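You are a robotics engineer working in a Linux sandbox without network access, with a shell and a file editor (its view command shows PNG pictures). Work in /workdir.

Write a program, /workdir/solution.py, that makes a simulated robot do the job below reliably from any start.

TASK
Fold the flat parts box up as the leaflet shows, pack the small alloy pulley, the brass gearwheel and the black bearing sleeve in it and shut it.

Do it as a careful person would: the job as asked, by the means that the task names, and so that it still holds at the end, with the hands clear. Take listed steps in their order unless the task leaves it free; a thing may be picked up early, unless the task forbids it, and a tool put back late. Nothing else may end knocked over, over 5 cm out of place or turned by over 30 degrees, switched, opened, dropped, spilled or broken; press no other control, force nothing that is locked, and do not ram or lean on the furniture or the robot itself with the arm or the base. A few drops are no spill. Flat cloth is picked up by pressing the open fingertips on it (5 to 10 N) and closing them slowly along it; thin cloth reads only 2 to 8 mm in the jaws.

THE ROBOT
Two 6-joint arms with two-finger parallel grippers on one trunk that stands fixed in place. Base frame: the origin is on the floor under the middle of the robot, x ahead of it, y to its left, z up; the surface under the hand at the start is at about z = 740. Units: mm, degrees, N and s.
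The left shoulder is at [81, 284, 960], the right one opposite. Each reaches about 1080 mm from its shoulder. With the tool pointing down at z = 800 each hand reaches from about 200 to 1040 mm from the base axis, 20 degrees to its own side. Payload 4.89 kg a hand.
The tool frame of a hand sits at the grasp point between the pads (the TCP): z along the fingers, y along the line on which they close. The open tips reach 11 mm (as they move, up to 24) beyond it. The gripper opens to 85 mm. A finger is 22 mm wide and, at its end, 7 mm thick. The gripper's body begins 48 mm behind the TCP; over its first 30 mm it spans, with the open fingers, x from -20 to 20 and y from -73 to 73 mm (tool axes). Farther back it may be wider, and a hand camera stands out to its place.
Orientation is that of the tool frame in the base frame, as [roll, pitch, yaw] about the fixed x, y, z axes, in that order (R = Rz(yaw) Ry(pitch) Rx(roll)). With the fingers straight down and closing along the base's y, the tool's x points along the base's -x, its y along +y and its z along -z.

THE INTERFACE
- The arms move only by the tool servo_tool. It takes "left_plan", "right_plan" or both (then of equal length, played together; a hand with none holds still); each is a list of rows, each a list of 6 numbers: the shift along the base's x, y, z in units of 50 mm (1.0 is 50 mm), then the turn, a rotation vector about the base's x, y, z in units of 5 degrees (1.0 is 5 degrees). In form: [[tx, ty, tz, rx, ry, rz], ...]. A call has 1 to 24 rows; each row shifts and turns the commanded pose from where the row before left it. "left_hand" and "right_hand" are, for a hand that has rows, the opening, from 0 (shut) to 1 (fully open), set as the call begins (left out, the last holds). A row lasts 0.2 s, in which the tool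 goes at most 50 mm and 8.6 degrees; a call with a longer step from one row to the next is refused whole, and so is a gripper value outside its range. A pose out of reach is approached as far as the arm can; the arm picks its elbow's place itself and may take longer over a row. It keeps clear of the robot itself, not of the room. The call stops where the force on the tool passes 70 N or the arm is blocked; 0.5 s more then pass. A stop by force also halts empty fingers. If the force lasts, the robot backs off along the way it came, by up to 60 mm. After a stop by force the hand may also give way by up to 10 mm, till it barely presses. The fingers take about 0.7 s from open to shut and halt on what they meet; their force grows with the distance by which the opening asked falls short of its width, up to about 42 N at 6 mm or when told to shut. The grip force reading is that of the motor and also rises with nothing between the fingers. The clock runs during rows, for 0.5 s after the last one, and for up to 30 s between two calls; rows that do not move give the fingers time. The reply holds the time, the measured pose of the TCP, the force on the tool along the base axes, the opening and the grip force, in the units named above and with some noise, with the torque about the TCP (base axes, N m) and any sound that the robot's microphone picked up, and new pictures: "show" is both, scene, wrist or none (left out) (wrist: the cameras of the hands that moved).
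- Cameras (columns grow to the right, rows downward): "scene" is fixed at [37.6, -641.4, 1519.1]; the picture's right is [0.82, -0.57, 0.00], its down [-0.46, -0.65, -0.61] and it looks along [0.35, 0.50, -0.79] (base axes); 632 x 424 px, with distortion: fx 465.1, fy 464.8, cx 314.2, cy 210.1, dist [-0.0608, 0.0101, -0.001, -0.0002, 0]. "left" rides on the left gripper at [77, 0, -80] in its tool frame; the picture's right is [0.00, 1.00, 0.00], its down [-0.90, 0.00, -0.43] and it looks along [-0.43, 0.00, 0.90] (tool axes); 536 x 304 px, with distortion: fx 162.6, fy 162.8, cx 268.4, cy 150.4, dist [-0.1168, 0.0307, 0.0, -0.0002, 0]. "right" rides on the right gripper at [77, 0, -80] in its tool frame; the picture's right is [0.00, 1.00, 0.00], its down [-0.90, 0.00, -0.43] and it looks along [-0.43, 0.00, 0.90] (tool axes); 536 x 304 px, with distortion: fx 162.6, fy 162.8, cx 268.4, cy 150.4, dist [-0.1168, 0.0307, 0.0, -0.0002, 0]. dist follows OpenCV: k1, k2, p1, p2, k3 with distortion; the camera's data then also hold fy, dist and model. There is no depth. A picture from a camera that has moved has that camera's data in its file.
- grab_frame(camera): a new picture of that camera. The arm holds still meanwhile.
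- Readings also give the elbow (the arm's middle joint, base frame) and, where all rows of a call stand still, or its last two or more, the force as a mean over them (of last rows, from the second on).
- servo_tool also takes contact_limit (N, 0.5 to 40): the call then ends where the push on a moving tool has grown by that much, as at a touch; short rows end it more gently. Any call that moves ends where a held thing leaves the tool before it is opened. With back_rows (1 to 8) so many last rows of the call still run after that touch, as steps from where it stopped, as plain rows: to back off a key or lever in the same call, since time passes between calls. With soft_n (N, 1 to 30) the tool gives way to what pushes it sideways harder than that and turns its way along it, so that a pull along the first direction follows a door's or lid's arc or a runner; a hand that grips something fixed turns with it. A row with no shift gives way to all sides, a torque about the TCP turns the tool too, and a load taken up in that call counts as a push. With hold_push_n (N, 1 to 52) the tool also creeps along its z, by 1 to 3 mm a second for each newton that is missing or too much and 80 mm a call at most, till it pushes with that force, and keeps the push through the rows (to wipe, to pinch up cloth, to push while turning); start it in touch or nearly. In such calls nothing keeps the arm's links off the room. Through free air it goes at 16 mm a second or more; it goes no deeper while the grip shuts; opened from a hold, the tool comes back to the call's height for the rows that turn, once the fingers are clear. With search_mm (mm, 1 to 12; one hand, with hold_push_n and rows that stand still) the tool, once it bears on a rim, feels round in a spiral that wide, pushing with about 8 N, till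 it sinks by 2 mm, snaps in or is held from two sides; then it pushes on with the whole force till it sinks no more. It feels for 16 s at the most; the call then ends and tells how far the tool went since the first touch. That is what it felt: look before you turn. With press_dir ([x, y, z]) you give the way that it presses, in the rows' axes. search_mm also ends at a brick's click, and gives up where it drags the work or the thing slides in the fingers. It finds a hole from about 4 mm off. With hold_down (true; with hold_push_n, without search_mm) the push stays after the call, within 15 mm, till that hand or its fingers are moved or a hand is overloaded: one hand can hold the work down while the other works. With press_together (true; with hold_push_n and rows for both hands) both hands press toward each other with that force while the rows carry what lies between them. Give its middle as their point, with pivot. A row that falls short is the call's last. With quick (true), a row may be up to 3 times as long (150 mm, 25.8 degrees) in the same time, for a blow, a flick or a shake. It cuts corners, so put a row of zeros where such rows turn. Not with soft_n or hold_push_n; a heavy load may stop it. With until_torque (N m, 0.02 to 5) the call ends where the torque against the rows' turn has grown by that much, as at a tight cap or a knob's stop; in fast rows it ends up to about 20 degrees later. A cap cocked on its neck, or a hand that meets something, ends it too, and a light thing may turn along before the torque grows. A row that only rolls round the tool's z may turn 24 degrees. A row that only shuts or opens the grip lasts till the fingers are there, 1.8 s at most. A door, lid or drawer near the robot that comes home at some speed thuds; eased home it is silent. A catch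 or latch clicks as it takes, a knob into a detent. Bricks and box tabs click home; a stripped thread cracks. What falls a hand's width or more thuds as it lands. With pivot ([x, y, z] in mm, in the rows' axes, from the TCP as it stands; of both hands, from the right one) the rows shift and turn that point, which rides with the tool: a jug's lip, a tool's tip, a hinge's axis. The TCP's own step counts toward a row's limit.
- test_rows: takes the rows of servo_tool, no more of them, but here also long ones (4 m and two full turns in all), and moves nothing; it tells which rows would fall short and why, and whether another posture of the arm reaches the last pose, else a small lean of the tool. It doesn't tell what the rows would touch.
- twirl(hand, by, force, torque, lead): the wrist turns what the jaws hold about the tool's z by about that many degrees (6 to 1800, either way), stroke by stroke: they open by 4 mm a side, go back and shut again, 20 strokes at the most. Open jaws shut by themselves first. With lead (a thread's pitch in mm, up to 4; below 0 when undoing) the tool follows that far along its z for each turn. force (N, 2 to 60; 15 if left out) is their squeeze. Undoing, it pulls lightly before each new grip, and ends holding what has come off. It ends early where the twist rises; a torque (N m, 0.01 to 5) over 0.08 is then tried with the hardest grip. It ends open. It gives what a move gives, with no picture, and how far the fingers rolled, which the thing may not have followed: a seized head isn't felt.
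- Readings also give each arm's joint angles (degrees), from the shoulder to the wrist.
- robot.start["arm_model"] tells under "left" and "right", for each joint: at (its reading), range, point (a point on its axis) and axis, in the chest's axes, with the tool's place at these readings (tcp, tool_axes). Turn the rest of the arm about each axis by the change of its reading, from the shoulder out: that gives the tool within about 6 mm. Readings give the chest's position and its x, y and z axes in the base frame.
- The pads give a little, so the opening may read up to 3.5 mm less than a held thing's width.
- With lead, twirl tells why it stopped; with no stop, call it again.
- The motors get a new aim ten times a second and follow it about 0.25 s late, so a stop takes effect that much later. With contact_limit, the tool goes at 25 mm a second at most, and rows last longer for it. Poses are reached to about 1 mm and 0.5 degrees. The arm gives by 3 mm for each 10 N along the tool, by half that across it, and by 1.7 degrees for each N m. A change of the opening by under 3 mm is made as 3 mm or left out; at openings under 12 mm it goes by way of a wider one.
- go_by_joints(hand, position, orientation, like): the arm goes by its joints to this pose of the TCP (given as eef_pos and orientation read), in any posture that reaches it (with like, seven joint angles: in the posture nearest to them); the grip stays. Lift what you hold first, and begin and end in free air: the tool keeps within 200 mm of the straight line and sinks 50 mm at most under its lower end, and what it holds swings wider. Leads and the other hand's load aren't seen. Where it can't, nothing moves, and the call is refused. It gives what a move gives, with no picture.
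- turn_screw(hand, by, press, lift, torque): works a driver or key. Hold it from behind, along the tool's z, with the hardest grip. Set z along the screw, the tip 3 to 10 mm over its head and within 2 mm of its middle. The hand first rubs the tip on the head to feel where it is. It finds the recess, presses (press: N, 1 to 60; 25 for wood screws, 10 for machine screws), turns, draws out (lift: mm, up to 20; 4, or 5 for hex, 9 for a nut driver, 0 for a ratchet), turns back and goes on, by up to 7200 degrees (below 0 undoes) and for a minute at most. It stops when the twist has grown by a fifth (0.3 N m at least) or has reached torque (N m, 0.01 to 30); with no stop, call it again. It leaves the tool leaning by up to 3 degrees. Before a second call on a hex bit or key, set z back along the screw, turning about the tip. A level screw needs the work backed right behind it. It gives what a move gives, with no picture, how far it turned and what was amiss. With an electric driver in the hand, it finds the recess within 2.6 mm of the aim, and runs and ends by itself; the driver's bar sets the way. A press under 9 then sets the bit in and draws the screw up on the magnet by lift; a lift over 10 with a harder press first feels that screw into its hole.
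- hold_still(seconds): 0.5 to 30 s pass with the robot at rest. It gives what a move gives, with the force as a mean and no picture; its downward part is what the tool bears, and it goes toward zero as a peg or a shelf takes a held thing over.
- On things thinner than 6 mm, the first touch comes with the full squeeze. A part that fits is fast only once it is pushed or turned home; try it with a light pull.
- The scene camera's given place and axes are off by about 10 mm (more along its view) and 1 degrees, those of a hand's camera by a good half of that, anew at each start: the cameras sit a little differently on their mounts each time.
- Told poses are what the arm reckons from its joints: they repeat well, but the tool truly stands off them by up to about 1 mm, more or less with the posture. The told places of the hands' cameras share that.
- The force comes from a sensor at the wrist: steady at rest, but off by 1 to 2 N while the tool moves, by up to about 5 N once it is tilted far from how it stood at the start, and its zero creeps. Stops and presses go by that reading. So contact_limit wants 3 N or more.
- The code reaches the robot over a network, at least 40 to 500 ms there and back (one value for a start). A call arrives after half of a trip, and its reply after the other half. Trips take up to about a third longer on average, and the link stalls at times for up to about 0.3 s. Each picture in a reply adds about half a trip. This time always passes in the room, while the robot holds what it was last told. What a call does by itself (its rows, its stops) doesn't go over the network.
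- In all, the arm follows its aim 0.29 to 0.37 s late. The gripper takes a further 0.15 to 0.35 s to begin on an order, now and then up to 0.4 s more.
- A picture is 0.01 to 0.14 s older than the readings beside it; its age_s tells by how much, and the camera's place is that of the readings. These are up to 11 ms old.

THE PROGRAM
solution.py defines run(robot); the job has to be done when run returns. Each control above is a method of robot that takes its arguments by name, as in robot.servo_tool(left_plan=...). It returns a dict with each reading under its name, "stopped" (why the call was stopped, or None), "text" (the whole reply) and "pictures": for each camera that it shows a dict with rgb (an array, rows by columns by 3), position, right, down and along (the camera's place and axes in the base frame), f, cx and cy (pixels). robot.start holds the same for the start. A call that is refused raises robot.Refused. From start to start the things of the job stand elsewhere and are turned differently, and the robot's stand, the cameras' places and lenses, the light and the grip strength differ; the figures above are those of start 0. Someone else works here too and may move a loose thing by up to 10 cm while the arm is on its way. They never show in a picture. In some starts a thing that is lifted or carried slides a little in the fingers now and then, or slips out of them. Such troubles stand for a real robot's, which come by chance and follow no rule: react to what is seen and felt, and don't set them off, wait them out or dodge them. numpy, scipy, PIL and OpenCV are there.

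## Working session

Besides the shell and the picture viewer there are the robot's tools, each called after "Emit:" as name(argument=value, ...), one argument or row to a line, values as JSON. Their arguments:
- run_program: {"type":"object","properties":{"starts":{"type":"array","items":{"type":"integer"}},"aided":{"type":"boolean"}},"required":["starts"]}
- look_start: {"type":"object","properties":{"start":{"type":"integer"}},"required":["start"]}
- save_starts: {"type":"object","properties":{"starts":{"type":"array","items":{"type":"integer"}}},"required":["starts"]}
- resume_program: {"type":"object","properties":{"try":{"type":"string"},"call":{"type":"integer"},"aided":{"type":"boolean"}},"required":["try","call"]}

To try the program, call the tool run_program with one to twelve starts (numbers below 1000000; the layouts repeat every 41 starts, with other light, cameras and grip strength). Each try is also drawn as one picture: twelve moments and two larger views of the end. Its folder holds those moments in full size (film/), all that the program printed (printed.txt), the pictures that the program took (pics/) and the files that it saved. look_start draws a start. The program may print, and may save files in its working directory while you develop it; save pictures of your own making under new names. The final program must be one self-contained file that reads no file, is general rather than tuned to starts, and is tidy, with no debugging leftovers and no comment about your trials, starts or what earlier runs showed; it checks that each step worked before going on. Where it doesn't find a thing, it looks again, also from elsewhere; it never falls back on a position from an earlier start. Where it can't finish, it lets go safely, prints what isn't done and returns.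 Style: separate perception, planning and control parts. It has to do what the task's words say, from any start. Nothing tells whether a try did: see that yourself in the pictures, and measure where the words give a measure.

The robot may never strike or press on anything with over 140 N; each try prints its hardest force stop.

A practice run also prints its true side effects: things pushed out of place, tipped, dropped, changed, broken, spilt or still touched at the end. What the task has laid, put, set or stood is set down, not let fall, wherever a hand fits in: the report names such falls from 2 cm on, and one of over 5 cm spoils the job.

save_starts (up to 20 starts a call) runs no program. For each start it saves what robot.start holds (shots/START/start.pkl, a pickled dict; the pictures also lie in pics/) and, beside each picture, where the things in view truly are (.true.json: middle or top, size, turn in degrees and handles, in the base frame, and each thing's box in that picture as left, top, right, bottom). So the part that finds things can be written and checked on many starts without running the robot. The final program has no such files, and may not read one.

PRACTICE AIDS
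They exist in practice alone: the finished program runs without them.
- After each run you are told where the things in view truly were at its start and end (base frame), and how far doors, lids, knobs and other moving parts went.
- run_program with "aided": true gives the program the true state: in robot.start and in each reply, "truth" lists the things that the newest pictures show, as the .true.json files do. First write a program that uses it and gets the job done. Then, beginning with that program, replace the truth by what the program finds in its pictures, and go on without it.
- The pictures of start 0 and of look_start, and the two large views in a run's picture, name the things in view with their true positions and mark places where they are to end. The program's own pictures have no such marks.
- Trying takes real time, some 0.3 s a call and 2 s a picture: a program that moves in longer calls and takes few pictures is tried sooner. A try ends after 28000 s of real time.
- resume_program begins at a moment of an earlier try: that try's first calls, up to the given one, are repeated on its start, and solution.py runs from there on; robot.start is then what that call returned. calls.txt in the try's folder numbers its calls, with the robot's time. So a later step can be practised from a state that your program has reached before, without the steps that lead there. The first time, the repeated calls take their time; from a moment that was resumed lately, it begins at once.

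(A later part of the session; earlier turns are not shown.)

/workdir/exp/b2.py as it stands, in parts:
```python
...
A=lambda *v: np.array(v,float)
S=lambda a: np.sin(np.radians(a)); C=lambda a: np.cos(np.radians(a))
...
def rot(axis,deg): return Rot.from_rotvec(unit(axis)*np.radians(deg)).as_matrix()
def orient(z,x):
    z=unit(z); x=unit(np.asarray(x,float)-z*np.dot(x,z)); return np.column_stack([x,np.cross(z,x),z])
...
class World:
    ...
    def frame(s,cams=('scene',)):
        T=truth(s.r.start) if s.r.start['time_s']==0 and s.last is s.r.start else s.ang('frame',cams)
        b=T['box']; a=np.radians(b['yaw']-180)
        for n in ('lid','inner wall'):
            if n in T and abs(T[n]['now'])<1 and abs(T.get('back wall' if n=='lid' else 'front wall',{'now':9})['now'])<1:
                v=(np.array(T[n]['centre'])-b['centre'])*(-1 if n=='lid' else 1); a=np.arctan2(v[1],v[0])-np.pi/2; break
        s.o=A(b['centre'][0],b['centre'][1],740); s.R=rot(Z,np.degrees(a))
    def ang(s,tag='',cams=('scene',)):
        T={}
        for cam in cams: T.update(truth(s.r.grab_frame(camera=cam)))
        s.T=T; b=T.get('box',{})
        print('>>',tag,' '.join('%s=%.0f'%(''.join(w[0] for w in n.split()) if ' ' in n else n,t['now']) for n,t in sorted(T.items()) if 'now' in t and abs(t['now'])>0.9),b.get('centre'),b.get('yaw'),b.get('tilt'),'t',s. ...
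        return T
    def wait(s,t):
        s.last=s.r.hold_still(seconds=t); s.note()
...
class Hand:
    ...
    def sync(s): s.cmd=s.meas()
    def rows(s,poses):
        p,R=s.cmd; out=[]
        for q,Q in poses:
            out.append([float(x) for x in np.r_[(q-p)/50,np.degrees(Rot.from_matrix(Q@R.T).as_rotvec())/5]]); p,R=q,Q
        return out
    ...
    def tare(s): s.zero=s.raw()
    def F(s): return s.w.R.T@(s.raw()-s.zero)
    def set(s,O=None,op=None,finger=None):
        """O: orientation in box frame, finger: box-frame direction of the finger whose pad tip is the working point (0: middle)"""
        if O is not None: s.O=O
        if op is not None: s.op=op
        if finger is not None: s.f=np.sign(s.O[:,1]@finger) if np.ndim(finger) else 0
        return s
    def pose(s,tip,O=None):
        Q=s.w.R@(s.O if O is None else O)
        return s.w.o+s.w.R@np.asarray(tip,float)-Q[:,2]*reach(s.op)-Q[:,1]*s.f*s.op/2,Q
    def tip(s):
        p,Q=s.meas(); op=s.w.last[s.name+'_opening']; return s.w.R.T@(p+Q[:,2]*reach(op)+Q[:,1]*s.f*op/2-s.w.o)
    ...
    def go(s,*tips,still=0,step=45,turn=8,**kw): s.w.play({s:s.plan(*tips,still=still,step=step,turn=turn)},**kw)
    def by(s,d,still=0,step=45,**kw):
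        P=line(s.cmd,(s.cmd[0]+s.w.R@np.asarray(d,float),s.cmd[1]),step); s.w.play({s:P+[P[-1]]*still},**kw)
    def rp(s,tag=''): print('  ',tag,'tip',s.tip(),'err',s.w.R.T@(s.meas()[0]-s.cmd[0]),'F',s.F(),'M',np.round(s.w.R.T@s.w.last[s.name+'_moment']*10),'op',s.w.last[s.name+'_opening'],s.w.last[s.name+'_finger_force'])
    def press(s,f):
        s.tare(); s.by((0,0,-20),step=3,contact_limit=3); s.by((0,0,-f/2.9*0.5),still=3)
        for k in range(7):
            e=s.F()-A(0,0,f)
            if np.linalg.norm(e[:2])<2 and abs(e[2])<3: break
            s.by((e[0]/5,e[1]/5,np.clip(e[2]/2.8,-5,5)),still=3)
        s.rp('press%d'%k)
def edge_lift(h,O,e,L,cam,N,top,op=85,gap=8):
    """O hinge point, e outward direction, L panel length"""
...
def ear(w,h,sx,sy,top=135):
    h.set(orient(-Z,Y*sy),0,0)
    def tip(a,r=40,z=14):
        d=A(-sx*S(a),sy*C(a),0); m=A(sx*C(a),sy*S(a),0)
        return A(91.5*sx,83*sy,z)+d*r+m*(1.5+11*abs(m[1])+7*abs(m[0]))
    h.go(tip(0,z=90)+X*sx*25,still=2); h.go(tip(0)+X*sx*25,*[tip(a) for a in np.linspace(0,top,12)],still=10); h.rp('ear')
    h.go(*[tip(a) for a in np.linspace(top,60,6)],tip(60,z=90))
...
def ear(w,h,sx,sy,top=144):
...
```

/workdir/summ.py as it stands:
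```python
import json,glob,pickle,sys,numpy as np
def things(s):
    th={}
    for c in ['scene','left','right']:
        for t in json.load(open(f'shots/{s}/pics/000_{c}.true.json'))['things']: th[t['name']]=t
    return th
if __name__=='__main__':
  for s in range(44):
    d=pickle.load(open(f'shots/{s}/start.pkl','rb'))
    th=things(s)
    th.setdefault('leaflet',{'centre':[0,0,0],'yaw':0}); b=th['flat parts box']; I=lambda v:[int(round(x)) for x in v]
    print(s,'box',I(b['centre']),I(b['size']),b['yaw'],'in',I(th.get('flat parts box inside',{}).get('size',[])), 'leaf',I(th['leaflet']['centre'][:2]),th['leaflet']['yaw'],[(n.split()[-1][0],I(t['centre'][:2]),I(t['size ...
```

Emit:
resume_program(
  try="031_start1",
  call=82,
  aided=true,
)

```text
start 1: the program ran to its end; ended at 196 s after 27 calls; force stops 0; side effects: parts box is still touched; picture: runs/032_start1/film.png
truly, at the start (base frame, mm): flat parts box middle [430.0, -211.0, 741.0], turned 179.0 degrees; small alloy pulley middle [574.0, 94.0, 748.0], turned -22.0 degrees; flat parts box inside top [430.0, -212.0, 743.0], turned 179.0 degrees; brass gearwheel middle [469.0, 100.0, 748.0], turned 33.0 degrees; black bearing sleeve middle [558.0, 176.0, 748.0], turned -41.0 degrees; flat parts box left back ear middle [546.0, -326.0, 741.0], turned to 0.0 degrees (shut 90.0, open 0.0); flat parts box left side middle [549.0, -213.0, 741.0], turned to 0.0 degrees (shut 90.0, open 0.0); leaflet middle [789.0, -98.0, 873.0], turned -84.0 degrees; flat parts box left lid wing middle [533.0, -438.0, 741.0], turned to 0.0 degrees (shut 90.0, open 0.0); flat parts box back wall middle [428.0, -324.0, 741.0], turned to -0.0 degrees (shut 90.0, open 0.0); flat parts box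 left front ear middle [551.0, -101.0, 741.0], turned to -0.0 degrees (shut 90.0, open 0.0); flat parts box lid middle [426.0, -432.0, 741.0], turned to 0.0 degrees (shut 90.0, open 0.0); flat parts box front wall middle [433.0, -97.0, 741.0], turned to -0.0 degrees (shut 90.0, open 0.0); flat parts box wall top middle [434.0, -67.0, 741.0], turned to -0.0 degrees (shut 90.0, open 0.0); flat parts box inner wall middle [434.0, -38.0, 741.0], turned to -0.0 degrees (shut 90.0, open 0.0); flat parts box right back ear middle [310.0, -321.0, 741.0], turned to 0.0 degrees (shut 90.0, open 0.0)
truly, at the end (base frame, mm): flat parts box middle [409.0, -202.0, 741.0], turned 179.0 degrees; small alloy pulley middle [574.0, 94.0, 748.0], turned -22.0 degrees; flat parts box inside top [409.0, -204.0, 743.0], turned 179.0 degrees; brass gearwheel middle [469.0, 100.0, 748.0], turned 33.0 degrees; black bearing sleeve middle [558.0, 176.0, 748.0], turned -41.0 degrees; flat parts box inner wall middle [411.0, -109.0, 797.0], turned to 71.6 degrees (shut 90.0, open 0.0); flat parts box left side middle [502.0, -204.0, 768.0], turned to 88.3 degrees (shut 90.0, open 0.0); flat parts box back wall middle [408.0, -316.0, 742.0], turned to 0.0 degrees (shut 90.0, open 0.0); flat parts box left front ear middle [473.0, -118.0, 769.0], turned to 86.1 degrees (shut 90.0, open 0.0); flat parts box front wall middle [411.0, -99.0, 763.0], turned to 52.0 degrees (shut 90.0, open 0.0); flat parts box left back ear middle [515.0, -312.0, 768.0], turned to -31.2 degrees (shut 90.0, open 0.0); flat parts box right side middle [317.0, -201.0, 768.0], turned to 88.4 degrees (shut 90.0, open 0.0); flat parts box right front ear middle [347.0, -117.0, 769.0], turned to 86.1 degrees (shut 90.0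, open 0.0); flat parts box right back ear middle [300.0, -309.0, 768.0], turned to -32.7 degrees (shut 90.0, open 0.0); flat parts box lid middle [407.0, -424.0, 742.0], turned to -0.0 degrees (shut 90.0, open 0.0); flat parts box left lid wing middle [514.0, -429.0, 742.0], turned to 0.0 degrees (shut 90.0, open 0.0)
truly, parts that move: flat parts box left back ear turns from 90 (shut) to 0 (open) degrees: 0 at the start, -31.2 to 0 on the way, -31.2 at the end; flat parts box left side turns from 90 (shut) to 0 (open) degrees: 0 at the start, 0 to 88.4 on the way, 88.3 at the end; flat parts box left lid wing turns from 90 (shut) to 0 (open) degrees: 0 at the start, 0 to 0 on the way, 0 at the end; flat parts box back wall turns from 90 (shut) to 0 (open) degrees: -0 at the start, -0.1 to 0.5 on the way, 0 at the end; flat parts box left front ear turns from 90 (shut) to 0 (open) degrees: -0 at the start, -0 to 89.9 on the way, 86.1 at the end; flat parts box lid turns from 90 (shut) to 0 (open) degrees: 0 at the start, -0.1 to 0 on the way, -0 at the end; flat parts box front wall turns from 90 (shut) to 0 (open) degrees: -0 at the start, -0 to 90.5 on the way, 52 at the end; flat parts box wall top turns from 90 (shut) to 0 (open) degrees: -0 at the start, -0 to 69.9 on the way, 40.2 at the end
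>> frame fw=90 iw=120 lbe=-31 lfe=90 ls=88 rbe=-33 rfe=90 rs=88 wt=52 [401.0, -210.0, 741.0] -179.0 0 t 168.8
    tip [-1.9 82.2 32.3] err [0. 0. 0.] F [ 0.8 -0.2 -0.7] M [ 1.  2. -1.] op 12.9 4.1
STOP stopped in row 4 (left hand): the held thing left the tool; the commanded pose is now the measured one
    tip [-2.2 82.8 31.4] err [0. 0. 0.] F [ 0.2 -1.6  1.8] M [ 1.  1. -2.] op 12.5 3.2
>>  fw=90 iw=120 lbe=-31 lfe=90 ls=88 rbe=-33 rfe=90 rs=88 wt=53 [400.0, -209.0, 741.0] -179.0 0 t 170.9
   27 tip [-1.9 82.8 28.6] err [-0.  -0.5  1.6] F [ 0.4 -1.3  3.6] M [ 1.  1. -2.] op 12.5 3.1
>>  fw=90 iw=121 lbe=-31 lfe=90 ls=88 rbe=-33 rfe=90 rs=88 wt=53 [400.0, -209.0, 741.0] -179.0 0 t 172.9
   24 tip [-1.3 82.7 27.7] err [ 0.4 -0.6  3.9] F [-1.   0.1 10.8] M [ 1. -2. -2.] op 12.5 3.2
>>  fw=90 iw=120 lbe=-31 lfe=90 ls=88 rbe=-33 rfe=90 rs=88 wt=54 [400.0, -209.0, 741.0] -179.0 0 t 174.9
   21 tip [-1.  82.9 26.1] err [ 0.6 -0.5  5.5] F [-0.8  0.1 16.7] M [ 1. -5. -3.] op 12.5 3.1
>>  fw=90 iw=117 lbe=-31 lfe=90 ls=88 rbe=-33 rfe=90 rs=88 wt=57 [400.0, -209.0, 741.0] -179.0 0 t 176.9
   18 tip [-0.9 82.6 25.1] err [ 0.6 -0.8  7.6] F [-2.1  0.7 21.9] M [ 1. -8. -3.] op 12.9 4.0
>>  fw=90 iw=108 lbe=-31 lfe=90 ls=88 rbe=-33 rfe=90 rs=88 wt=67 [400.0, -209.0, 742.0] -179.0 0 t 178.8
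   15 tip [-0.3 82.5 23.8] err [ 1.  -0.9  9.5] F [-4.2  2.6 29.4] M [  1. -11.  -2.] op 12.9 4.6
>>  fw=90 iw=106 lbe=-31 lfe=90 ls=88 rbe=-33 rfe=90 rs=88 wt=70 [401.0, -209.0, 741.0] -179.0 0 t 180.8
   12 tip [ 0.1 82.3 23.1] err [ 1.3 -1.1 12. ] F [-3.8  3.1 35.8] M [  1. -14.  -2.] op 12.9 4.7
>>  fw=90 iw=106 lbe=-31 lfe=90 ls=88 rbe=-33 rfe=90 rs=88 wt=70 [401.0, -210.0, 741.0] -179.0 0 t 182.8
   9 tip [ 0.6 81.8 22.6] err [ 1.7 -1.5 14.6] F [-5.3  4.4 42. ] M [  1. -17.  -2.] op 12.9 4.5
>>  fw=90 iw=106 lbe=-31 lfe=90 ls=88 rbe=-33 rfe=90 rs=88 wt=70 [401.0, -210.0, 741.0] -179.0 0 t 184.8
   6 tip [ 1.1 81.8 21.5] err [ 2.  -1.5 16.8] F [-7.5  5.  49.5] M [  1. -20.  -1.] op 12.9 4.4
>>  fw=90 iw=105 lbe=-31 lfe=90 ls=88 rbe=-33 rfe=90 rs=88 wt=70 [402.0, -210.0, 741.0] -178.0 0 t 186.8
>>  fw=90 iw=105 lbe=-31 lfe=90 ls=88 rbe=-33 rfe=90 rs=88 wt=70 [402.0, -210.0, 741.0] -178.0 0 t 189.9
    tip [29.1 82.9 97.5] err [-0.3 -0.3  0.7] F [ 0.1 -0.9 -0.4] M [ 1.  1. -2.] op 40.3 0.1
>>  fw=52 iw=72 lbe=-31 ls=88 rbe=-33 rfe=86 rs=88 [409.0, -202.0, 741.0] 179.0 0 t 194.6
```

```bash
cd /workdir && tail -28 runs/032_start1/calls.txt | tr '\n' ';'; cat > exp/f6.py <<'EOF'
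def main(w,L,R):
    w.frame(); h=L; h.op=12; h.zero=np.zeros(3)
    LX=lambda g: orient((-S(g),0,-C(g)),-X)
    h.set(LX(56),12,0); h.rp(); x=h.tip()[0]
    h.set(op=8); h.by((0,0,0),still=3); h.rp(); w.ang('',('left',))
    h.set(op=0); h.by((0,0,0),still=3); h.rp(); w.ang('',('left',))
    for k in range(6):
        h.by((0,0,-3),still=3); h.rp(k); w.ang('',('left',))
        if h.F()[2]>50: break
    w.wait(2); w.ang('',('left','right','scene'))
    h.set(op=40); h.by((0,0,0),still=4); h.by((30,0,90)); h.rp(); w.ang('',('left',))
    w.wait(0.5)
EOF
cat exp/b2.py exp/f6.py > solution.py
```

```text
82 168.8 s grab_frame;83 169.2 s grab_frame;84 170.9 s servo_tool;85 171.1 s grab_frame;86 172.9 s servo_tool;87 173.1 s grab_frame;88 174.9 s servo_tool;89 175.1 s grab_frame;90 176.9 s servo_tool;91 177.1 s grab_frame;92 178.8 s servo_tool;93 179.1 s grab_frame;94 180.8 s servo_tool;95 181.0 s grab_frame;96 182.8 s servo_tool;97 183.0 s grab_frame;98 184.8 s servo_tool;99 185.0 s grab_frame;100 186.8 s servo_tool;101 187.0 s grab_frame;102 189.9 s hold_still;103 190.1 s grab_frame;104 190.4 s grab_frame;105 190.8 s grab_frame;106 193.1 s servo_tool;107 194.6 s servo_tool;108 194.8 s grab_frame;109 196.2 s hold_still;
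```

Emit:
resume_program(
  try="032_start1",
  call=93,
  aided=true,
)

```text
start 1: the program ran to its end; ended at 202 s after 21 calls; force stops 0; side effects: parts box is still touched; picture: runs/033_start1/film.png
truly, at the start (base frame, mm): flat parts box middle [430.0, -211.0, 741.0], turned 179.0 degrees; small alloy pulley middle [574.0, 94.0, 748.0], turned -22.0 degrees; flat parts box inside top [430.0, -212.0, 743.0], turned 179.0 degrees; brass gearwheel middle [469.0, 100.0, 748.0], turned 33.0 degrees; black bearing sleeve middle [558.0, 176.0, 748.0], turned -41.0 degrees; flat parts box left back ear middle [546.0, -326.0, 741.0], turned to 0.0 degrees (shut 90.0, open 0.0); flat parts box left side middle [549.0, -213.0, 741.0], turned to 0.0 degrees (shut 90.0, open 0.0); leaflet middle [789.0, -98.0, 873.0], turned -84.0 degrees; flat parts box left lid wing middle [533.0, -438.0, 741.0], turned to 0.0 degrees (shut 90.0, open 0.0); flat parts box back wall middle [428.0, -324.0, 741.0], turned to -0.0 degrees (shut 90.0, open 0.0); flat parts box left front ear middle [551.0, -101.0, 741.0], turned to -0.0 degrees (shut 90.0, open 0.0); flat parts box lid middle [426.0, -432.0, 741.0], turned to 0.0 degrees (shut 90.0, open 0.0); flat parts box front wall middle [433.0, -97.0, 741.0], turned to -0.0 degrees (shut 90.0, open 0.0); flat parts box wall top middle [434.0, -67.0, 741.0], turned to -0.0 degrees (shut 90.0, open 0.0); flat parts box inner wall middle [434.0, -38.0, 741.0], turned to -0.0 degrees (shut 90.0, open 0.0); flat parts box right back ear middle [310.0, -321.0, 741.0], turned to 0.0 degrees (shut 90.0, open 0.0)
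truly, at the end (base frame, mm): flat parts box middle [403.0, -212.0, 741.0], turned -178.0 degrees; small alloy pulley middle [574.0, 94.0, 748.0], turned -22.0 degrees; flat parts box inside top [403.0, -214.0, 743.0], turned -178.0 degrees; brass gearwheel middle [469.0, 100.0, 748.0], turned 33.0 degrees; black bearing sleeve middle [558.0, 176.0, 748.0], turned -41.0 degrees; flat parts box left side middle [495.0, -210.0, 768.0], turned to 89.1 degrees (shut 90.0, open 0.0); flat parts box wall top middle [401.0, -129.0, 795.0], turned to 84.9 degrees (shut 90.0, open 0.0); flat parts box back wall middle [406.0, -325.0, 741.0], turned to 0.0 degrees (shut 90.0, open 0.0); flat parts box inner wall middle [401.0, -132.0, 769.0], turned to 94.3 degrees (shut 90.0, open 0.0); flat parts box front wall middle [401.0, -125.0, 768.0], turned to 89.5 degrees (shut 90.0, open 0.0); flat parts box left back ear middle [513.0, -318.0, 768.0], turned to -31.2 degrees (shut 90.0, open 0.0); flat parts box right side middle [311.0, -215.0, 768.0], turned to 89.1 degrees (shut 90.0, open 0.0); flat parts box right front ear middle [338.0, -130.0, 768.0], turned to 89.6 degrees (shut 90.0, open 0.0); flat parts box right back ear middle [298.0, -323.0, 768.0], turned to -32.7 degrees (shut 90.0, open 0.0); flat parts box lid middle [409.0, -433.0, 741.0], turned to -0.0 degrees (shut 90.0, open 0.0); flat parts box left lid wing middle [516.0, -434.0, 742.0], turned to 0.1 degrees (shut 90.0, open 0.0)
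truly, parts that move: flat parts box left back ear turns from 90 (shut) to 0 (open) degrees: 0 at the start, -31.2 to 0 on the way, -31.2 at the end; flat parts box left side turns from 90 (shut) to 0 (open) degrees: 0 at the start, 0 to 89.1 on the way, 89.1 at the end; flat parts box left lid wing turns from 90 (shut) to 0 (open) degrees: 0 at the start, 0 to 0.1 on the way, 0.1 at the end; flat parts box back wall turns from 90 (shut) to 0 (open) degrees: -0 at the start, -0.6 to 0.5 on the way, 0 at the end; flat parts box left front ear turns from 90 (shut) to 0 (open) degrees: -0 at the start, -0 to 89.9 on the way, 89.8 at the end; flat parts box lid turns from 90 (shut) to 0 (open) degrees: 0 at the start, -0.1 to 0.2 on the way, -0 at the end; flat parts box front wall turns from 90 (shut) to 0 (open) degrees: -0 at the start, -0 to 90.5 on the way, 89.5 at the end; flat parts box wall top turns from 90 (shut) to 0 (open) degrees: -0 at the start, -0 to 86.2 on the way, 84.9 at the end
>> frame fw=90 iw=107 lbe=-31 lfe=90 ls=88 rbe=-33 rfe=90 rs=88 wt=68 [400.0, -209.0, 742.0] -179.0 0 t 179.1
    tip [ 1.  81.8 25. ] err [0. 0. 0.] F [-2.3  0.9 21.4] M [ 1. -8. -3.] op 12.9 4.1
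    tip [ 1.1 81.5 24.8] err [ 0.1 -0.2 -0.2] F [-2.6  1.1 22.2] M [ 1. -7. -3.] op 10.9 10.1
>>  fw=90 iw=109 lbe=-31 lfe=90 ls=88 rbe=-33 rfe=90 rs=88 wt=69 [402.0, -211.0, 742.0] -178.0 0 t 181.5
    tip [ 1.3 81.  24.2] err [ 0.3 -0.7 -0.7] F [-2.7  1.4 22.3] M [  2. -15.  -3.] op 9.9 27.8
>>  fw=90 iw=111 lbe=-31 lfe=90 ls=88 rbe=-33 rfe=90 rs=88 wt=69 [402.0, -212.0, 742.0] -178.0 0 t 183.9
   0 tip [ 1.7 81.1 23.7] err [ 0.6 -0.6  1.9] F [-2.8 -0.7 27.8] M [  2. -15.   1.] op 9.6 27.7
>>  fw=90 iw=110 lbe=-31 lfe=90 ls=88 rbe=-33 rfe=90 rs=88 wt=70 [402.0, -211.0, 742.0] -178.0 0 t 185.8
   1 tip [ 2.1 80.9 23.7] err [ 1.  -0.8  4.9] F [-3.6  2.4 37. ] M [ 3. -5. -7.] op 9.6 27.3
>>  fw=90 iw=107 lbe=-31 lfe=90 ls=88 rbe=-33 rfe=90 rs=88 wt=73 [402.0, -211.0, 742.0] -178.0 0 t 187.9
TEXT ['heard: click, click']
   2 tip [ 2.2 80.9 22.9] err [ 1.1 -0.8  7.1] F [-4.6  3.3 43. ] M [  3. -14.  -0.] op 9.9 27.5
>>  fw=90 iw=101 lbe=-31 lfe=90 ls=89 rbe=-33 rfe=90 rs=89 wt=80 [402.0, -211.0, 742.0] -178.0 0 t 189.8
   3 tip [ 2.3 80.8 22.5] err [ 1.2 -0.9  9.7] F [-4.   3.3 51.9] M [  3. -13.   0.] op 9.9 27.8
>>  fw=90 iw=98 lbe=-31 lfe=90 ls=89 rbe=-33 rfe=90 rs=89 wt=83 [402.0, -212.0, 742.0] -178.0 0 t 191.9
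>>  fw=90 iw=94 lbe=-31 lfe=90 ls=89 rbe=-33 rfe=90 rs=89 wt=86 [402.0, -212.0, 742.0] -178.0 0 t 194.9
    tip [30.8 81.7 97.5] err [-1.2  0.1 -6.8] F [ 0.4 -1.4 -0.8] M [ 1.  1. -2.] op 40.3 0.2
>>  fw=90 iw=94 lbe=-31 ls=89 rbe=-33 rfe=90 rs=89 wt=85 [403.0, -212.0, 741.0] -178.0 0 t 200.7
```

```bash
cd /workdir
python3 summ.py | head -60; tail -22 runs/033_start1/calls.txt | tr '\n' ';'
```

```text
0 box [458, -101, 741] [183, 173, 3] 144.0 in [156, 136] leaf [772, -48] -95.0 [('p', [443, 273], [52, 17]), ('g', [571, 192], [47, 16]), ('s', [306, 302], [44, 17])] [0, 0, 960] -0.0
1 box [430, -211, 741] [183, 173, 3] 179.0 in [156, 136] leaf [789, -98] -84.0 [('p', [574, 94], [52, 17]), ('g', [469, 100], [47, 16]), ('s', [558, 176], [44, 17])] [0, 0, 960] -0.0
2 box [472, -100, 741] [183, 173, 3] -166.0 in [156, 136] leaf [822, -156] -96.0 [('p', [338, 254], [52, 17]), ('g', [675, 173], [47, 16]), ('s', [505, 265], [44, 17])] [0, 0, 960] -0.0
3 box [390, -171, 741] [183, 173, 3] 177.0 in [156, 136] leaf [0, 0] 0 [('p', [605, 58], [52, 17]), ('g', [320, 83], [47, 16]), ('s', [410, 152], [44, 17])] [0, 0, 960] -0.0
4 box [408, -106, 741] [183, 173, 3] 175.0 in [156, 136] leaf [764, -112] -81.0 [('p', [357, 327], [52, 17]), ('g', [361, 160], [47, 16]), ('s', [470, 213], [44, 17])] [0, 0, 960] -0.0
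5 box [471, -59, 741] [183, 173, 3] 157.0 in [156, 136] leaf [753, -118] -94.0 [('p', [374, 250], [52, 17]), ('g', [625, 236], [47, 16]), ('s', [331, 327], [44, 17])] [0, 0, 960] -0.0
6 box [569, -245, 741] [183, 173, 3] 149.0 in [156, 136] leaf [860, -161] -97.0 [('p', [657, 0], [52, 17]), ('g', [635, 90], [47, 16]), ('s', [489, 120], [44, 17])] [0, 0, 960] 0.0
7 box [494, -112, 741] [183, 173, 3] 148.0 in [156, 136] leaf [863, -82] -77.0 [('p', [433, 150], [52, 17]), ('g', [512, 130], [47, 16]), ('s', [665, 75], [44, 17])] [0, 0, 960] -0.0
8 box [470, -131, 741] [183, 173, 3] -168.0 in [156, 136] leaf [748, -79] -88.0 [('p', [594, 205], [52, 17]), ('g', [494, 145], [47, 16]), ('s', [361, 148], [44, 17])] [0, 0, 960] -0.0
9 box [399, -35, 741] [183, 173, 3] -158.0 in [156, 136] leaf [731, -172] -97.0 [('p', [368, 311], [52, 17]), ('g', [336, 229], [47, 16]), ('s', [555, 215], [44, 17])] [0, 0, 960] -0.0
10 box [440, -19, 741] [183, 173, 3] 169.0 in [156, 136] leaf [821, 20] -89.0 [('p', [660, 133], [52, 17]), ('g', [511, 217], [47, 16]), ('s', [322, 245], [44, 17])] [0, 0, 960] -0.0
11 box [404, -237, 741] [183, 173, 3] -171.0 in [156, 136] leaf [831, -174] -96.0 [('p', [335, 52], [52, 17]), ('g', [452, 58], [47, 16]), ('s', [552, 93], [44, 17])] [0, 0, 960] 0.0
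12 box [379, -13, 741] [183, 173, 3] 174.0 in [156, 136] leaf [794, 32] -90.0 [('p', [376, 278], [52, 17]), ('g', [596, 327], [47, 16]), ('s', [461, 262], [44, 17])] [0, 0, 960] -0.0
13 box [442, -169, 741] [183, 173, 3] 176.0 in [156, 136] leaf [828, -78] -84.0 [('p', [585, 142], [52, 17]), ('g', [632, 47], [47, 16]), ('s', [322, 124], [44, 17])] [0, 0, 960] -0.0
14 box [430, -202, 741] [183, 173, 3] 174.0 in [156, 136] leaf [780, -164] -85.0 [('p', [518, 121], [52, 17]), ('g', [383, 218], [47, 16]), ('s', [384, 86], [44, 17])] [0, 0, 960] 0.0
15 box [469, -125, 741] [183, 173, 3] 156.0 in [156, 136] leaf [0, 0] 0 [('p', [490, 173], [52, 17]), ('g', [675, 113], [47, 16]), ('s', [662, 196], [44, 17])] [0, 0, 960] -0.0
16 box [460, -138, 741] [183, 173, 3] 160.0 in [156, 136] leaf [810, -74] -90.0 [('p', [346, 162], [52, 17]), ('g', [524, 121], [47, 16]), ('s', [655, -13], [44, 17])] [0, 0, 960] -0.0
17 box [441, -137, 741] [183, 173, 3] 179.0 in [156, 136] leaf [775, -200] -105.0 [('p', [684, 108], [52, 17]), ('g', [496, 178], [47, 16]), ('s', [301, 79], [44, 17])] [0, 0, 960] -0.0
18 box [402, -204, 741] [183, 173, 3] -154.0 in [156, 136] leaf [752, -186] -94.0 [('p', [332, 214], [52, 17]), ('g', [543, 114], [47, 16]), ('s', [240, 131], [44, 17])] [0, 0, 960] -0.0
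19 box [456, -200, 741] [183, 173, 3] -179.0 in [156, 136] leaf [738, -299] -83.0 [('p', [412, 181], [52, 17]), ('g', [313, 168], [47, 16]), ('s', [602, 1], [44, 17])] [0, 0, 960] -0.0
20 box [419, -178, 741] [183, 173, 3] -170.0 in [156, 136] leaf [745, -273] -88.0 [('p', [357, 42], [52, 17]), ('g', [447, 124], [47, 16]), ('s', [565, 145], [44, 17])] [0, 0, 960] -0.0
21 box [464, -248, 741] [183, 173, 3] 149.0 in [156, 136] leaf [777, -155] -89.0 [('p', [393, 120], [52, 17]), ('g', [589, 189], [47, 16]), ('s', [588, 52], [44, 17])] [0, 0, 960] 0.0
22 box [488, -238, 741] [183, 173, 3] 165.0 in [156, 136] leaf [870, -142] -94.0 [('p', [487, 52], [52, 17]), ('g', [556, 213], [47, 16]), ('s', [573, 133], [44, 17])] [0, 0, 960] -0.0
23 box [434, -30, 741] [183, 173, 3] 179.0 in [156, 136] leaf [762, 42] -71.0 [('p', [324, 362], [52, 17]), ('g', [421, 272], [47, 16]), ('s', [408, 379], [44, 17])] [0, 0, 960] 0.0
24 box [438, -191, 741] [183, 173, 3] 145.0 in [156, 136] leaf [765, -120] -95.0 [('p', [519, 78], [52, 17]), ('g', [433, 56], [47, 16]), ('s', [423, 181], [44, 17])] [0, 0, 960] -0.0
25 box [446, -81, 741] [183, 173, 3] 158.0 in [156, 136] leaf [787, -119] -92.0 [('p', [403, 155], [52, 17]), ('g', [636, 72], [47, 16]), ('s', [591, 183], [44, 17])] [0, 0, 960] -0.0
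26 box [536, -114, 741] [183, 173, 3] -143.0 in [156, 136] leaf [0, 0] 0 [('p', [485, 219], [52, 17]), ('g', [575, 265], [47, 16]), ('s', [655, 103], [44, 17])] [0, 0, 960] -0.0
27 box [436, -1, 741] [183, 173, 3] 149.0 in [156, 136] leaf [779, -86] -81.0 [('p', [410, 308], [52, 17]), ('g', [362, 196], [47, 16]), ('s', [585, 197], [44, 17])] [0, 0, 960] -0.0
28 box [505, -62, 741] [183, 173, 3] 171.0 in [156, 136] leaf [777, -133] -106.0 [('p', [410, 259], [52, 17]), ('g', [343, 171], [47, 16]), ('s', [599, 264], [44, 17])] [0, 0, 960] 0.0
29 box [431, -220, 741] [183, 173, 3] -162.0 in [156, 136] leaf [792, -216] -108.0 [('p', [457, 85], [52, 17]), ('g', [492, 260], [47, 16]), ('s', [608, 292], [44, 17])] [0, 0, 960] -0.0
30 box [486, -181, 741] [183, 173, 3] 150.0 in [156, 136] leaf [776, -232] -85.0 [('p', [314, 32], [52, 17]), ('g', [408, 166], [47, 16]), ('s', [576, 88], [44, 17])] [0, 0, 960] -0.0
31 box [493, -178, 741] [183, 173, 3] 169.0 in [156, 136] leaf [817, -187] -82.0 [('p', [407, 128], [52, 17]), ('g', [639, 25], [47, 16]), ('s', [609, 220], [44, 17])] [0, 0, 960] -0.0
32 box [358, -180, 741] [183, 173, 3] 177.0 in [156, 136] leaf [706, -177] -83.0 [('p', [324, 80], [52, 17]), ('g', [497, 204], [47, 16]), ('s', [440, 102], [44, 17])] [0, 0, 960] -0.0
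33 box [477, -86, 741] [183, 173, 3] -175.0 in [156, 136] leaf [754, -220] -84.0 [('p', [330, 172], [52, 17]), ('g', [515, 153], [47, 16]), ('s', [426, 277], [44, 17])] [0, 0, 960] -0.0
34 box [508, -150, 741] [183, 173, 3] -171.0 in [156, 136] leaf [800, -177] -91.0 [('p', [323, 13], [52, 17]), ('g', [417, 156], [47, 16]), ('s', [557, 123], [44, 17])] [0, 0, 960] -0.0
35 box [385, -102, 741] [183, 173, 3] -177.0 in [156, 136] leaf [734, -104] -90.0 [('p', [633, 227], [52, 17]), ('g', [466, 208], [47, 16]), ('s', [372, 157], [44, 17])] [0, 0, 960] -0.0
36 box [437, -55, 741] [183, 173, 3] -171.0 in [156, 136] leaf [791, -33] -91.0 [('p', [423, 363], [52, 17]), ('g', [426, 287], [47, 16]), ('s', [557, 239], [44, 17])] [0, 0, 960] -0.0
37 box [521, -148, 741] [183, 173, 3] -167.0 in [156, 136] leaf [811, -266] -83.0 [('p', [351, 85], [52, 17]), ('g', [434, 124], [47, 16]), ('s', [522, 173], [44, 17])] [0, 0, 960] 0.0
38 box [371, -240, 741] [183, 173, 3] 170.0 in [156, 136] leaf [750, -277] -106.0 [('p', [576, 106], [52, 17]), ('g', [335, 79], [47, 16]), ('s', [426, 40], [44, 17])] [0, 0, 960] 0.0
39 box [403, -144, 741] [183, 173, 3] -173.0 in [156, 136] leaf [728, -277] -105.0 [('p', [353, 77], [52, 17]), ('g', [635, 19], [47, 16]), ('s', [446, 127], [44, 17])] [0, 0, 960] -0.0
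40 box [526, -208, 741] [183, 173, 3] 148.0 in [156, 136] leaf [872, -122] -94.0 [('p', [491, 70], [52, 17]), ('g', [390, 171], [47, 16]), ('s', [579, 40], [44, 17])] [0, 0, 960] -0.0
41 box [458, -101, 741] [183, 173, 3] 144.0 in [156, 136] leaf [772, -48] -95.0 [('p', [443, 273], [52, 17]), ('g', [571, 192], [47, 16]), ('s', [306, 302], [44, 17])] [0, 0, 960] -0.0
42 box [430, -211, 741] [183, 173, 3] 179.0 in [156, 136] leaf [789, -98] -84.0 [('p', [574, 94], [52, 17]), ('g', [469, 100], [47, 16]), ('s', [558, 176], [44, 17])] [0, 0, 960] -0.0
43 box [472, -100, 741] [183, 173, 3] -166.0 in [156, 136] leaf [822, -156] -96.0 [('p', [338, 254], [52, 17]), ('g', [675, 173], [47, 16]), ('s', [505, 265], [44, 17])] [0, 0, 960] -0.0
93 179.1 s grab_frame;94 179.4 s grab_frame;95 181.5 s servo_tool;96 181.7 s grab_frame;97 183.9 s servo_tool;98 184.1 s grab_frame;99 185.8 s servo_tool;100 186.1 s grab_frame;101 187.9 s servo_tool;102 188.1 s grab_frame;103 189.8 s servo_tool;104 190.1 s grab_frame;105 191.9 s servo_tool;106 192.1 s grab_frame;107 194.9 s hold_still;108 195.1 s grab_frame;109 195.5 s grab_frame;110 195.8 s grab_frame;111 199.3 s servo_tool;112 200.7 s servo_tool;113 200.9 s grab_frame;114 202.3 s hold_still;
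```

View /workdir/runs/033_start1/film.png

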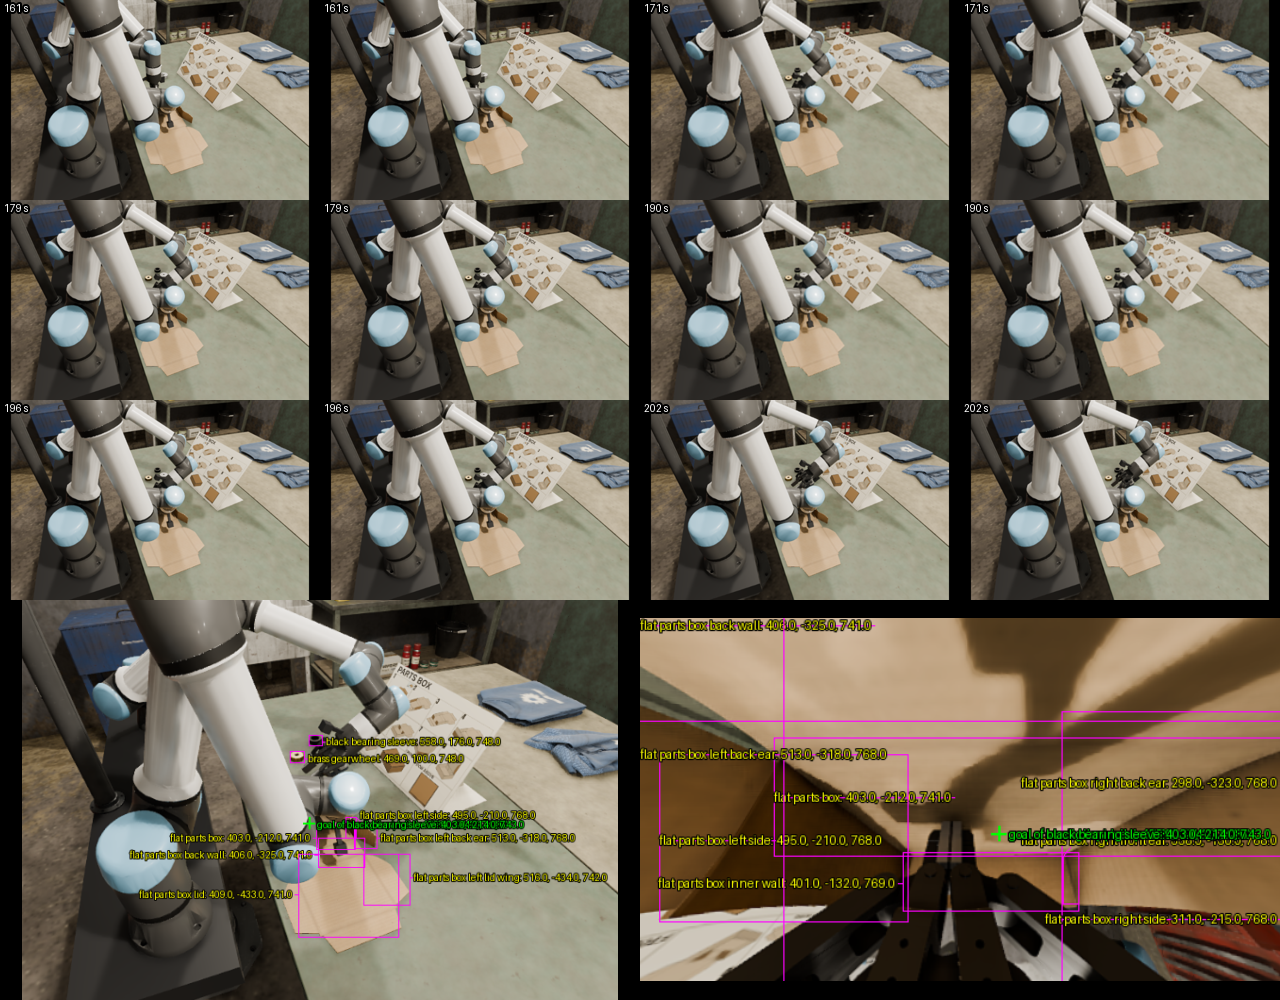

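```bash
cd /workdir && cat >> exp/b2.py <<'EOF'
LX=lambda g: orient((-S(g),0,-C(g)),-X)
def flap(w,h,O,e,L,cam,top=163,r=None,hold=5,N=18,shift=0):
    r=L-11.5 if r is None else r
    P0,r0=edge_lift(h,O,e,L,cam,N,50); d=r0-L
    P=lambda r,z: P0(r,z)+shift
    h.go(P0(L+8.5+d,L-9)); h.set(orient(-Z*C(10)+Y*S(10),cam),0,0); h.go(P(L+14.5+d,40),still=3)
    k=4.5 if abs(e[0])>0.5 else 4.5
    def T(a):
        if a<=90: return P(d+L*C(a)+1.5*S(a)+k,max(5,1.5+L*S(a)-12))
        return P(d+r*C(a)+1.5*S(a)+k,3.4+r*S(a)-1.5*C(a))
    h.go(P(L+12.5+d,5),*[T(a) for a in list(range(20,141,12))+list(np.linspace(148,top,4))],still=2); h.rp('over'); w.wait(hold); w.ang('over',(h.name,))
    h.go(*[T(a) for a in range(150,69,-20)],P(25,90))
EOF
cat > exp/g1.py <<'EOF'
def main(w,L,R):
    w.frame(); L.op=0; L.set(LX(56),0,0)
    R.by((0,-20,60)); R.set(orient(-Z,-Y),0,0); R.go((0,-200,200))
    L.set(op=30); L.by((0,0,5),still=2); L.set(LX(0)); L.go(A(0,83.3,25),still=2); L.set(op=0); L.by((0,0,0),still=4); L.sync(); L.rp()
    L.by((0,0,3))
    w.o=A(450,-270,740); w.R=rot(Z,15); L.go(A(0,83.3,28),step=15,turn=3); L.tare(); L.go(A(0,83.3,16),step=3,still=3); L.rp('held'); w.ang('moved',('left','right'))
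    for sx in (1,-1): ear(w,R,sx,-1,150)
    w.ang('ears',('right',))
    R.set(orient(-Z,-Y),85,0); R.go((0,-380,150))
    L.go(A(0,83.3,25)); L.set(op=40); L.by((0,0,0),still=3); L.go(A(0,83.3,130))
    w.frame(('left','right')); w.wait(0.5)
    L.set(orient((0,-S(28),-C(28)),Y),0,0); L.go((0,-225,130),(0,-225,18),still=3); L.press(47)
    w.ang('held',('left','right')); w.wait(0.5)
    for sx in (-1,1): flap(w,R,A(87*sx,-262,0),X*sx,44,-Y,168,shift=-Y*8); w.ang('wing',('right',))
    w.wait(0.5)
EOF
cat exp/b2.py exp/g1.py > solution.py
```

```text
(no output)
```

Emit:
resume_program(
  try="033_start1",
  call=107,
  aided=true,
)

```text
start 1: the program ran to its end; ended at 226 s after 18 calls; force stops 0; side effects: parts box front is still touched; parts box inner is still touched; picture: runs/034_start1/film.png
truly, at the start (base frame, mm): flat parts box middle [430.0, -211.0, 741.0], turned 179.0 degrees; small alloy pulley middle [574.0, 94.0, 748.0], turned -22.0 degrees; flat parts box inside top [430.0, -212.0, 743.0], turned 179.0 degrees; brass gearwheel middle [469.0, 100.0, 748.0], turned 33.0 degrees; black bearing sleeve middle [558.0, 176.0, 748.0], turned -41.0 degrees; flat parts box left back ear middle [546.0, -326.0, 741.0], turned to 0.0 degrees (shut 90.0, open 0.0); flat parts box left side middle [549.0, -213.0, 741.0], turned to 0.0 degrees (shut 90.0, open 0.0); leaflet middle [789.0, -98.0, 873.0], turned -84.0 degrees; flat parts box left lid wing middle [533.0, -438.0, 741.0], turned to 0.0 degrees (shut 90.0, open 0.0); flat parts box back wall middle [428.0, -324.0, 741.0], turned to -0.0 degrees (shut 90.0, open 0.0); flat parts box left front ear middle [551.0, -101.0, 741.0], turned to -0.0 degrees (shut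 90.0, open 0.0); flat parts box lid middle [426.0, -432.0, 741.0], turned to 0.0 degrees (shut 90.0, open 0.0); flat parts box front wall middle [433.0, -97.0, 741.0], turned to -0.0 degrees (shut 90.0, open 0.0); flat parts box wall top middle [434.0, -67.0, 741.0], turned to -0.0 degrees (shut 90.0, open 0.0); flat parts box inner wall middle [434.0, -38.0, 741.0], turned to -0.0 degrees (shut 90.0, open 0.0); flat parts box right back ear middle [310.0, -321.0, 741.0], turned to 0.0 degrees (shut 90.0, open 0.0)
truly, at the end (base frame, mm): flat parts box middle [443.0, -272.0, 749.0], turned -165.0 degrees; small alloy pulley middle [574.0, 94.0, 748.0], turned -22.0 degrees; flat parts box inside top [443.0, -274.0, 750.0], turned -165.0 degrees; brass gearwheel middle [469.0, 100.0, 748.0], turned 33.0 degrees; black bearing sleeve middle [558.0, 176.0, 748.0], turned -41.0 degrees; flat parts box inner wall middle [421.0, -195.0, 776.0], turned to 93.7 degrees (shut 90.0, open 0.0); flat parts box front wall middle [419.0, -189.0, 776.0], turned to 89.6 degrees (shut 90.0, open 0.0); flat parts box wall top middle [419.0, -193.0, 802.0], turned to 86.8 degrees (shut 90.0, open 0.0); flat parts box right front ear middle [360.0, -209.0, 774.0], turned to 89.6 degrees (shut 90.0, open 0.0); flat parts box right back ear middle [366.0, -405.0, 771.0], turned to -32.6 degrees (shut 90.0, open 0.0); flat parts box left side middle [531.0, -249.0, 779.0], turned to 89.2 degrees (shut 90.0, open 0.0); flat parts box right side middle [353.0, -297.0, 772.0], turned to 89.2 degrees (shut 90.0, open 0.0); flat parts box right lid wing middle [398.0, -517.0, 743.0], turned to 1.4 degrees (shut 90.0, open 0.0); flat parts box back wall middle [473.0, -382.0, 748.0], turned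 to -0.8 degrees (shut 90.0, open 0.0); flat parts box left back ear middle [524.0, -334.0, 778.0], turned to 94.8 degrees (shut 90.0, open 0.0); flat parts box lid middle [501.0, -486.0, 746.0], turned to -0.0 degrees (shut 90.0, open 0.0)
truly, parts that move: flat parts box left back ear turns from 90 (shut) to 0 (open) degrees: 0 at the start, -31.2 to 165.7 on the way, 94.8 at the end; flat parts box left side turns from 90 (shut) to 0 (open) degrees: 0 at the start, 0 to 89.2 on the way, 89.2 at the end; flat parts box left lid wing turns from 90 (shut) to 0 (open) degrees: 0 at the start, 0 to 0.1 on the way, 0.1 at the end; flat parts box back wall turns from 90 (shut) to 0 (open) degrees: -0 at the start, -1.8 to 0.1 on the way, -0.8 at the end; flat parts box left front ear turns from 90 (shut) to 0 (open) degrees: -0 at the start, -0 to -0 on the way, -0 at the end; flat parts box lid turns from 90 (shut) to 0 (open) degrees: 0 at the start, -0.7 to 0.5 on the way, -0 at the end; flat parts box front wall turns from 90 (shut) to 0 (open) degrees: -0 at the start, -0 to 90.5 on the way, 89.6 at the end; flat parts box wall top turns from 90 (shut) to 0 (open) degrees: -0 at the start, -0 to 88.6 on the way, 86.8 at the end
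>> frame fw=90 iw=95 lbe=-31 ls=89 rbe=-33 rfe=90 rs=89 wt=86 [402.0, -212.0, 742.0] -178.0 0 t 194.9
    tip [-3.7 85.6  8.1] err [0. 0. 0.] F [ 0.5  0.5 -0.4] M [-1.  1. -0.] op 9.2 27.7
   held tip [ 0.1 83.3 16.7] err [-0.   0.1  0.6] F [-0.1 -0.9 -0. ] M [-1.  1.  0.] op 9.2 27.7
>> moved fw=90 iw=93 lbe=-31 ls=89 rbe=-33 rfe=90 rs=89 wt=87 [443.0, -272.0, 750.0] -165.0 3 t 211.7
   ear tip [ 61.9 -52.9  12.6] err [ 1.2 -0.6 -0.4] F [-1.3 -2.2  2.4] M [ 2. -2. -0.] op 0.0 21.2
>> ear fw=90 iw=94 lbe=166 ls=89 rbe=-33 rfe=90 rs=89 wt=87 [444.0, -272.0, 748.0] -164.0 2 t 217.6
TEXT ["right hand out of reach, approached as far as the arm can: row 5 (row 5: the arm would meet the robot's body; short by 9.0 mm and 1.0 degrees)"]
SHORT right [ 354.5 -425.   855.2] [ 410.9 -337.8  776.2]
>> quit fw=90 iw=94 lbe=95 ls=89 rbe=-33 rfe=90 rlw=1 rs=89 wt=87 [443.0, -272.0, 749.0] -165.0 2 t 225.6
```

```bash
cd /workdir && cat > exp/k1.py <<'EOF'
def main(w,L,R):
    import re
    w.o=A(0,0,740); w.R=np.eye(3)
    for nm,O in (('v cam-Y',orient(-Z,-Y)),('v cam+X',orient(-Z,X)),('v cam-X',orient(-Z,-X)),('leanY15',orient((0,S(15),-C(15)),-Y)),('leanY35',orient((0,S(35),-C(35)),-Y))):
        for y in (-150,-300,-400,-500,-600):
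            R.set(O,0,0)
            P=[R.pose((520,y,120)),R.pose((520,y,10))]+[R.pose((x,y,10)) for x in range(440,219,-10)][:22]
            r=w.r.test_rows(right_plan=R.rows(P))
            print(nm,y,r['text'][:260].replace('\n',' | '))
EOF
cat exp/b2.py exp/k1.py > solution.py
```

```text
(no output)
```

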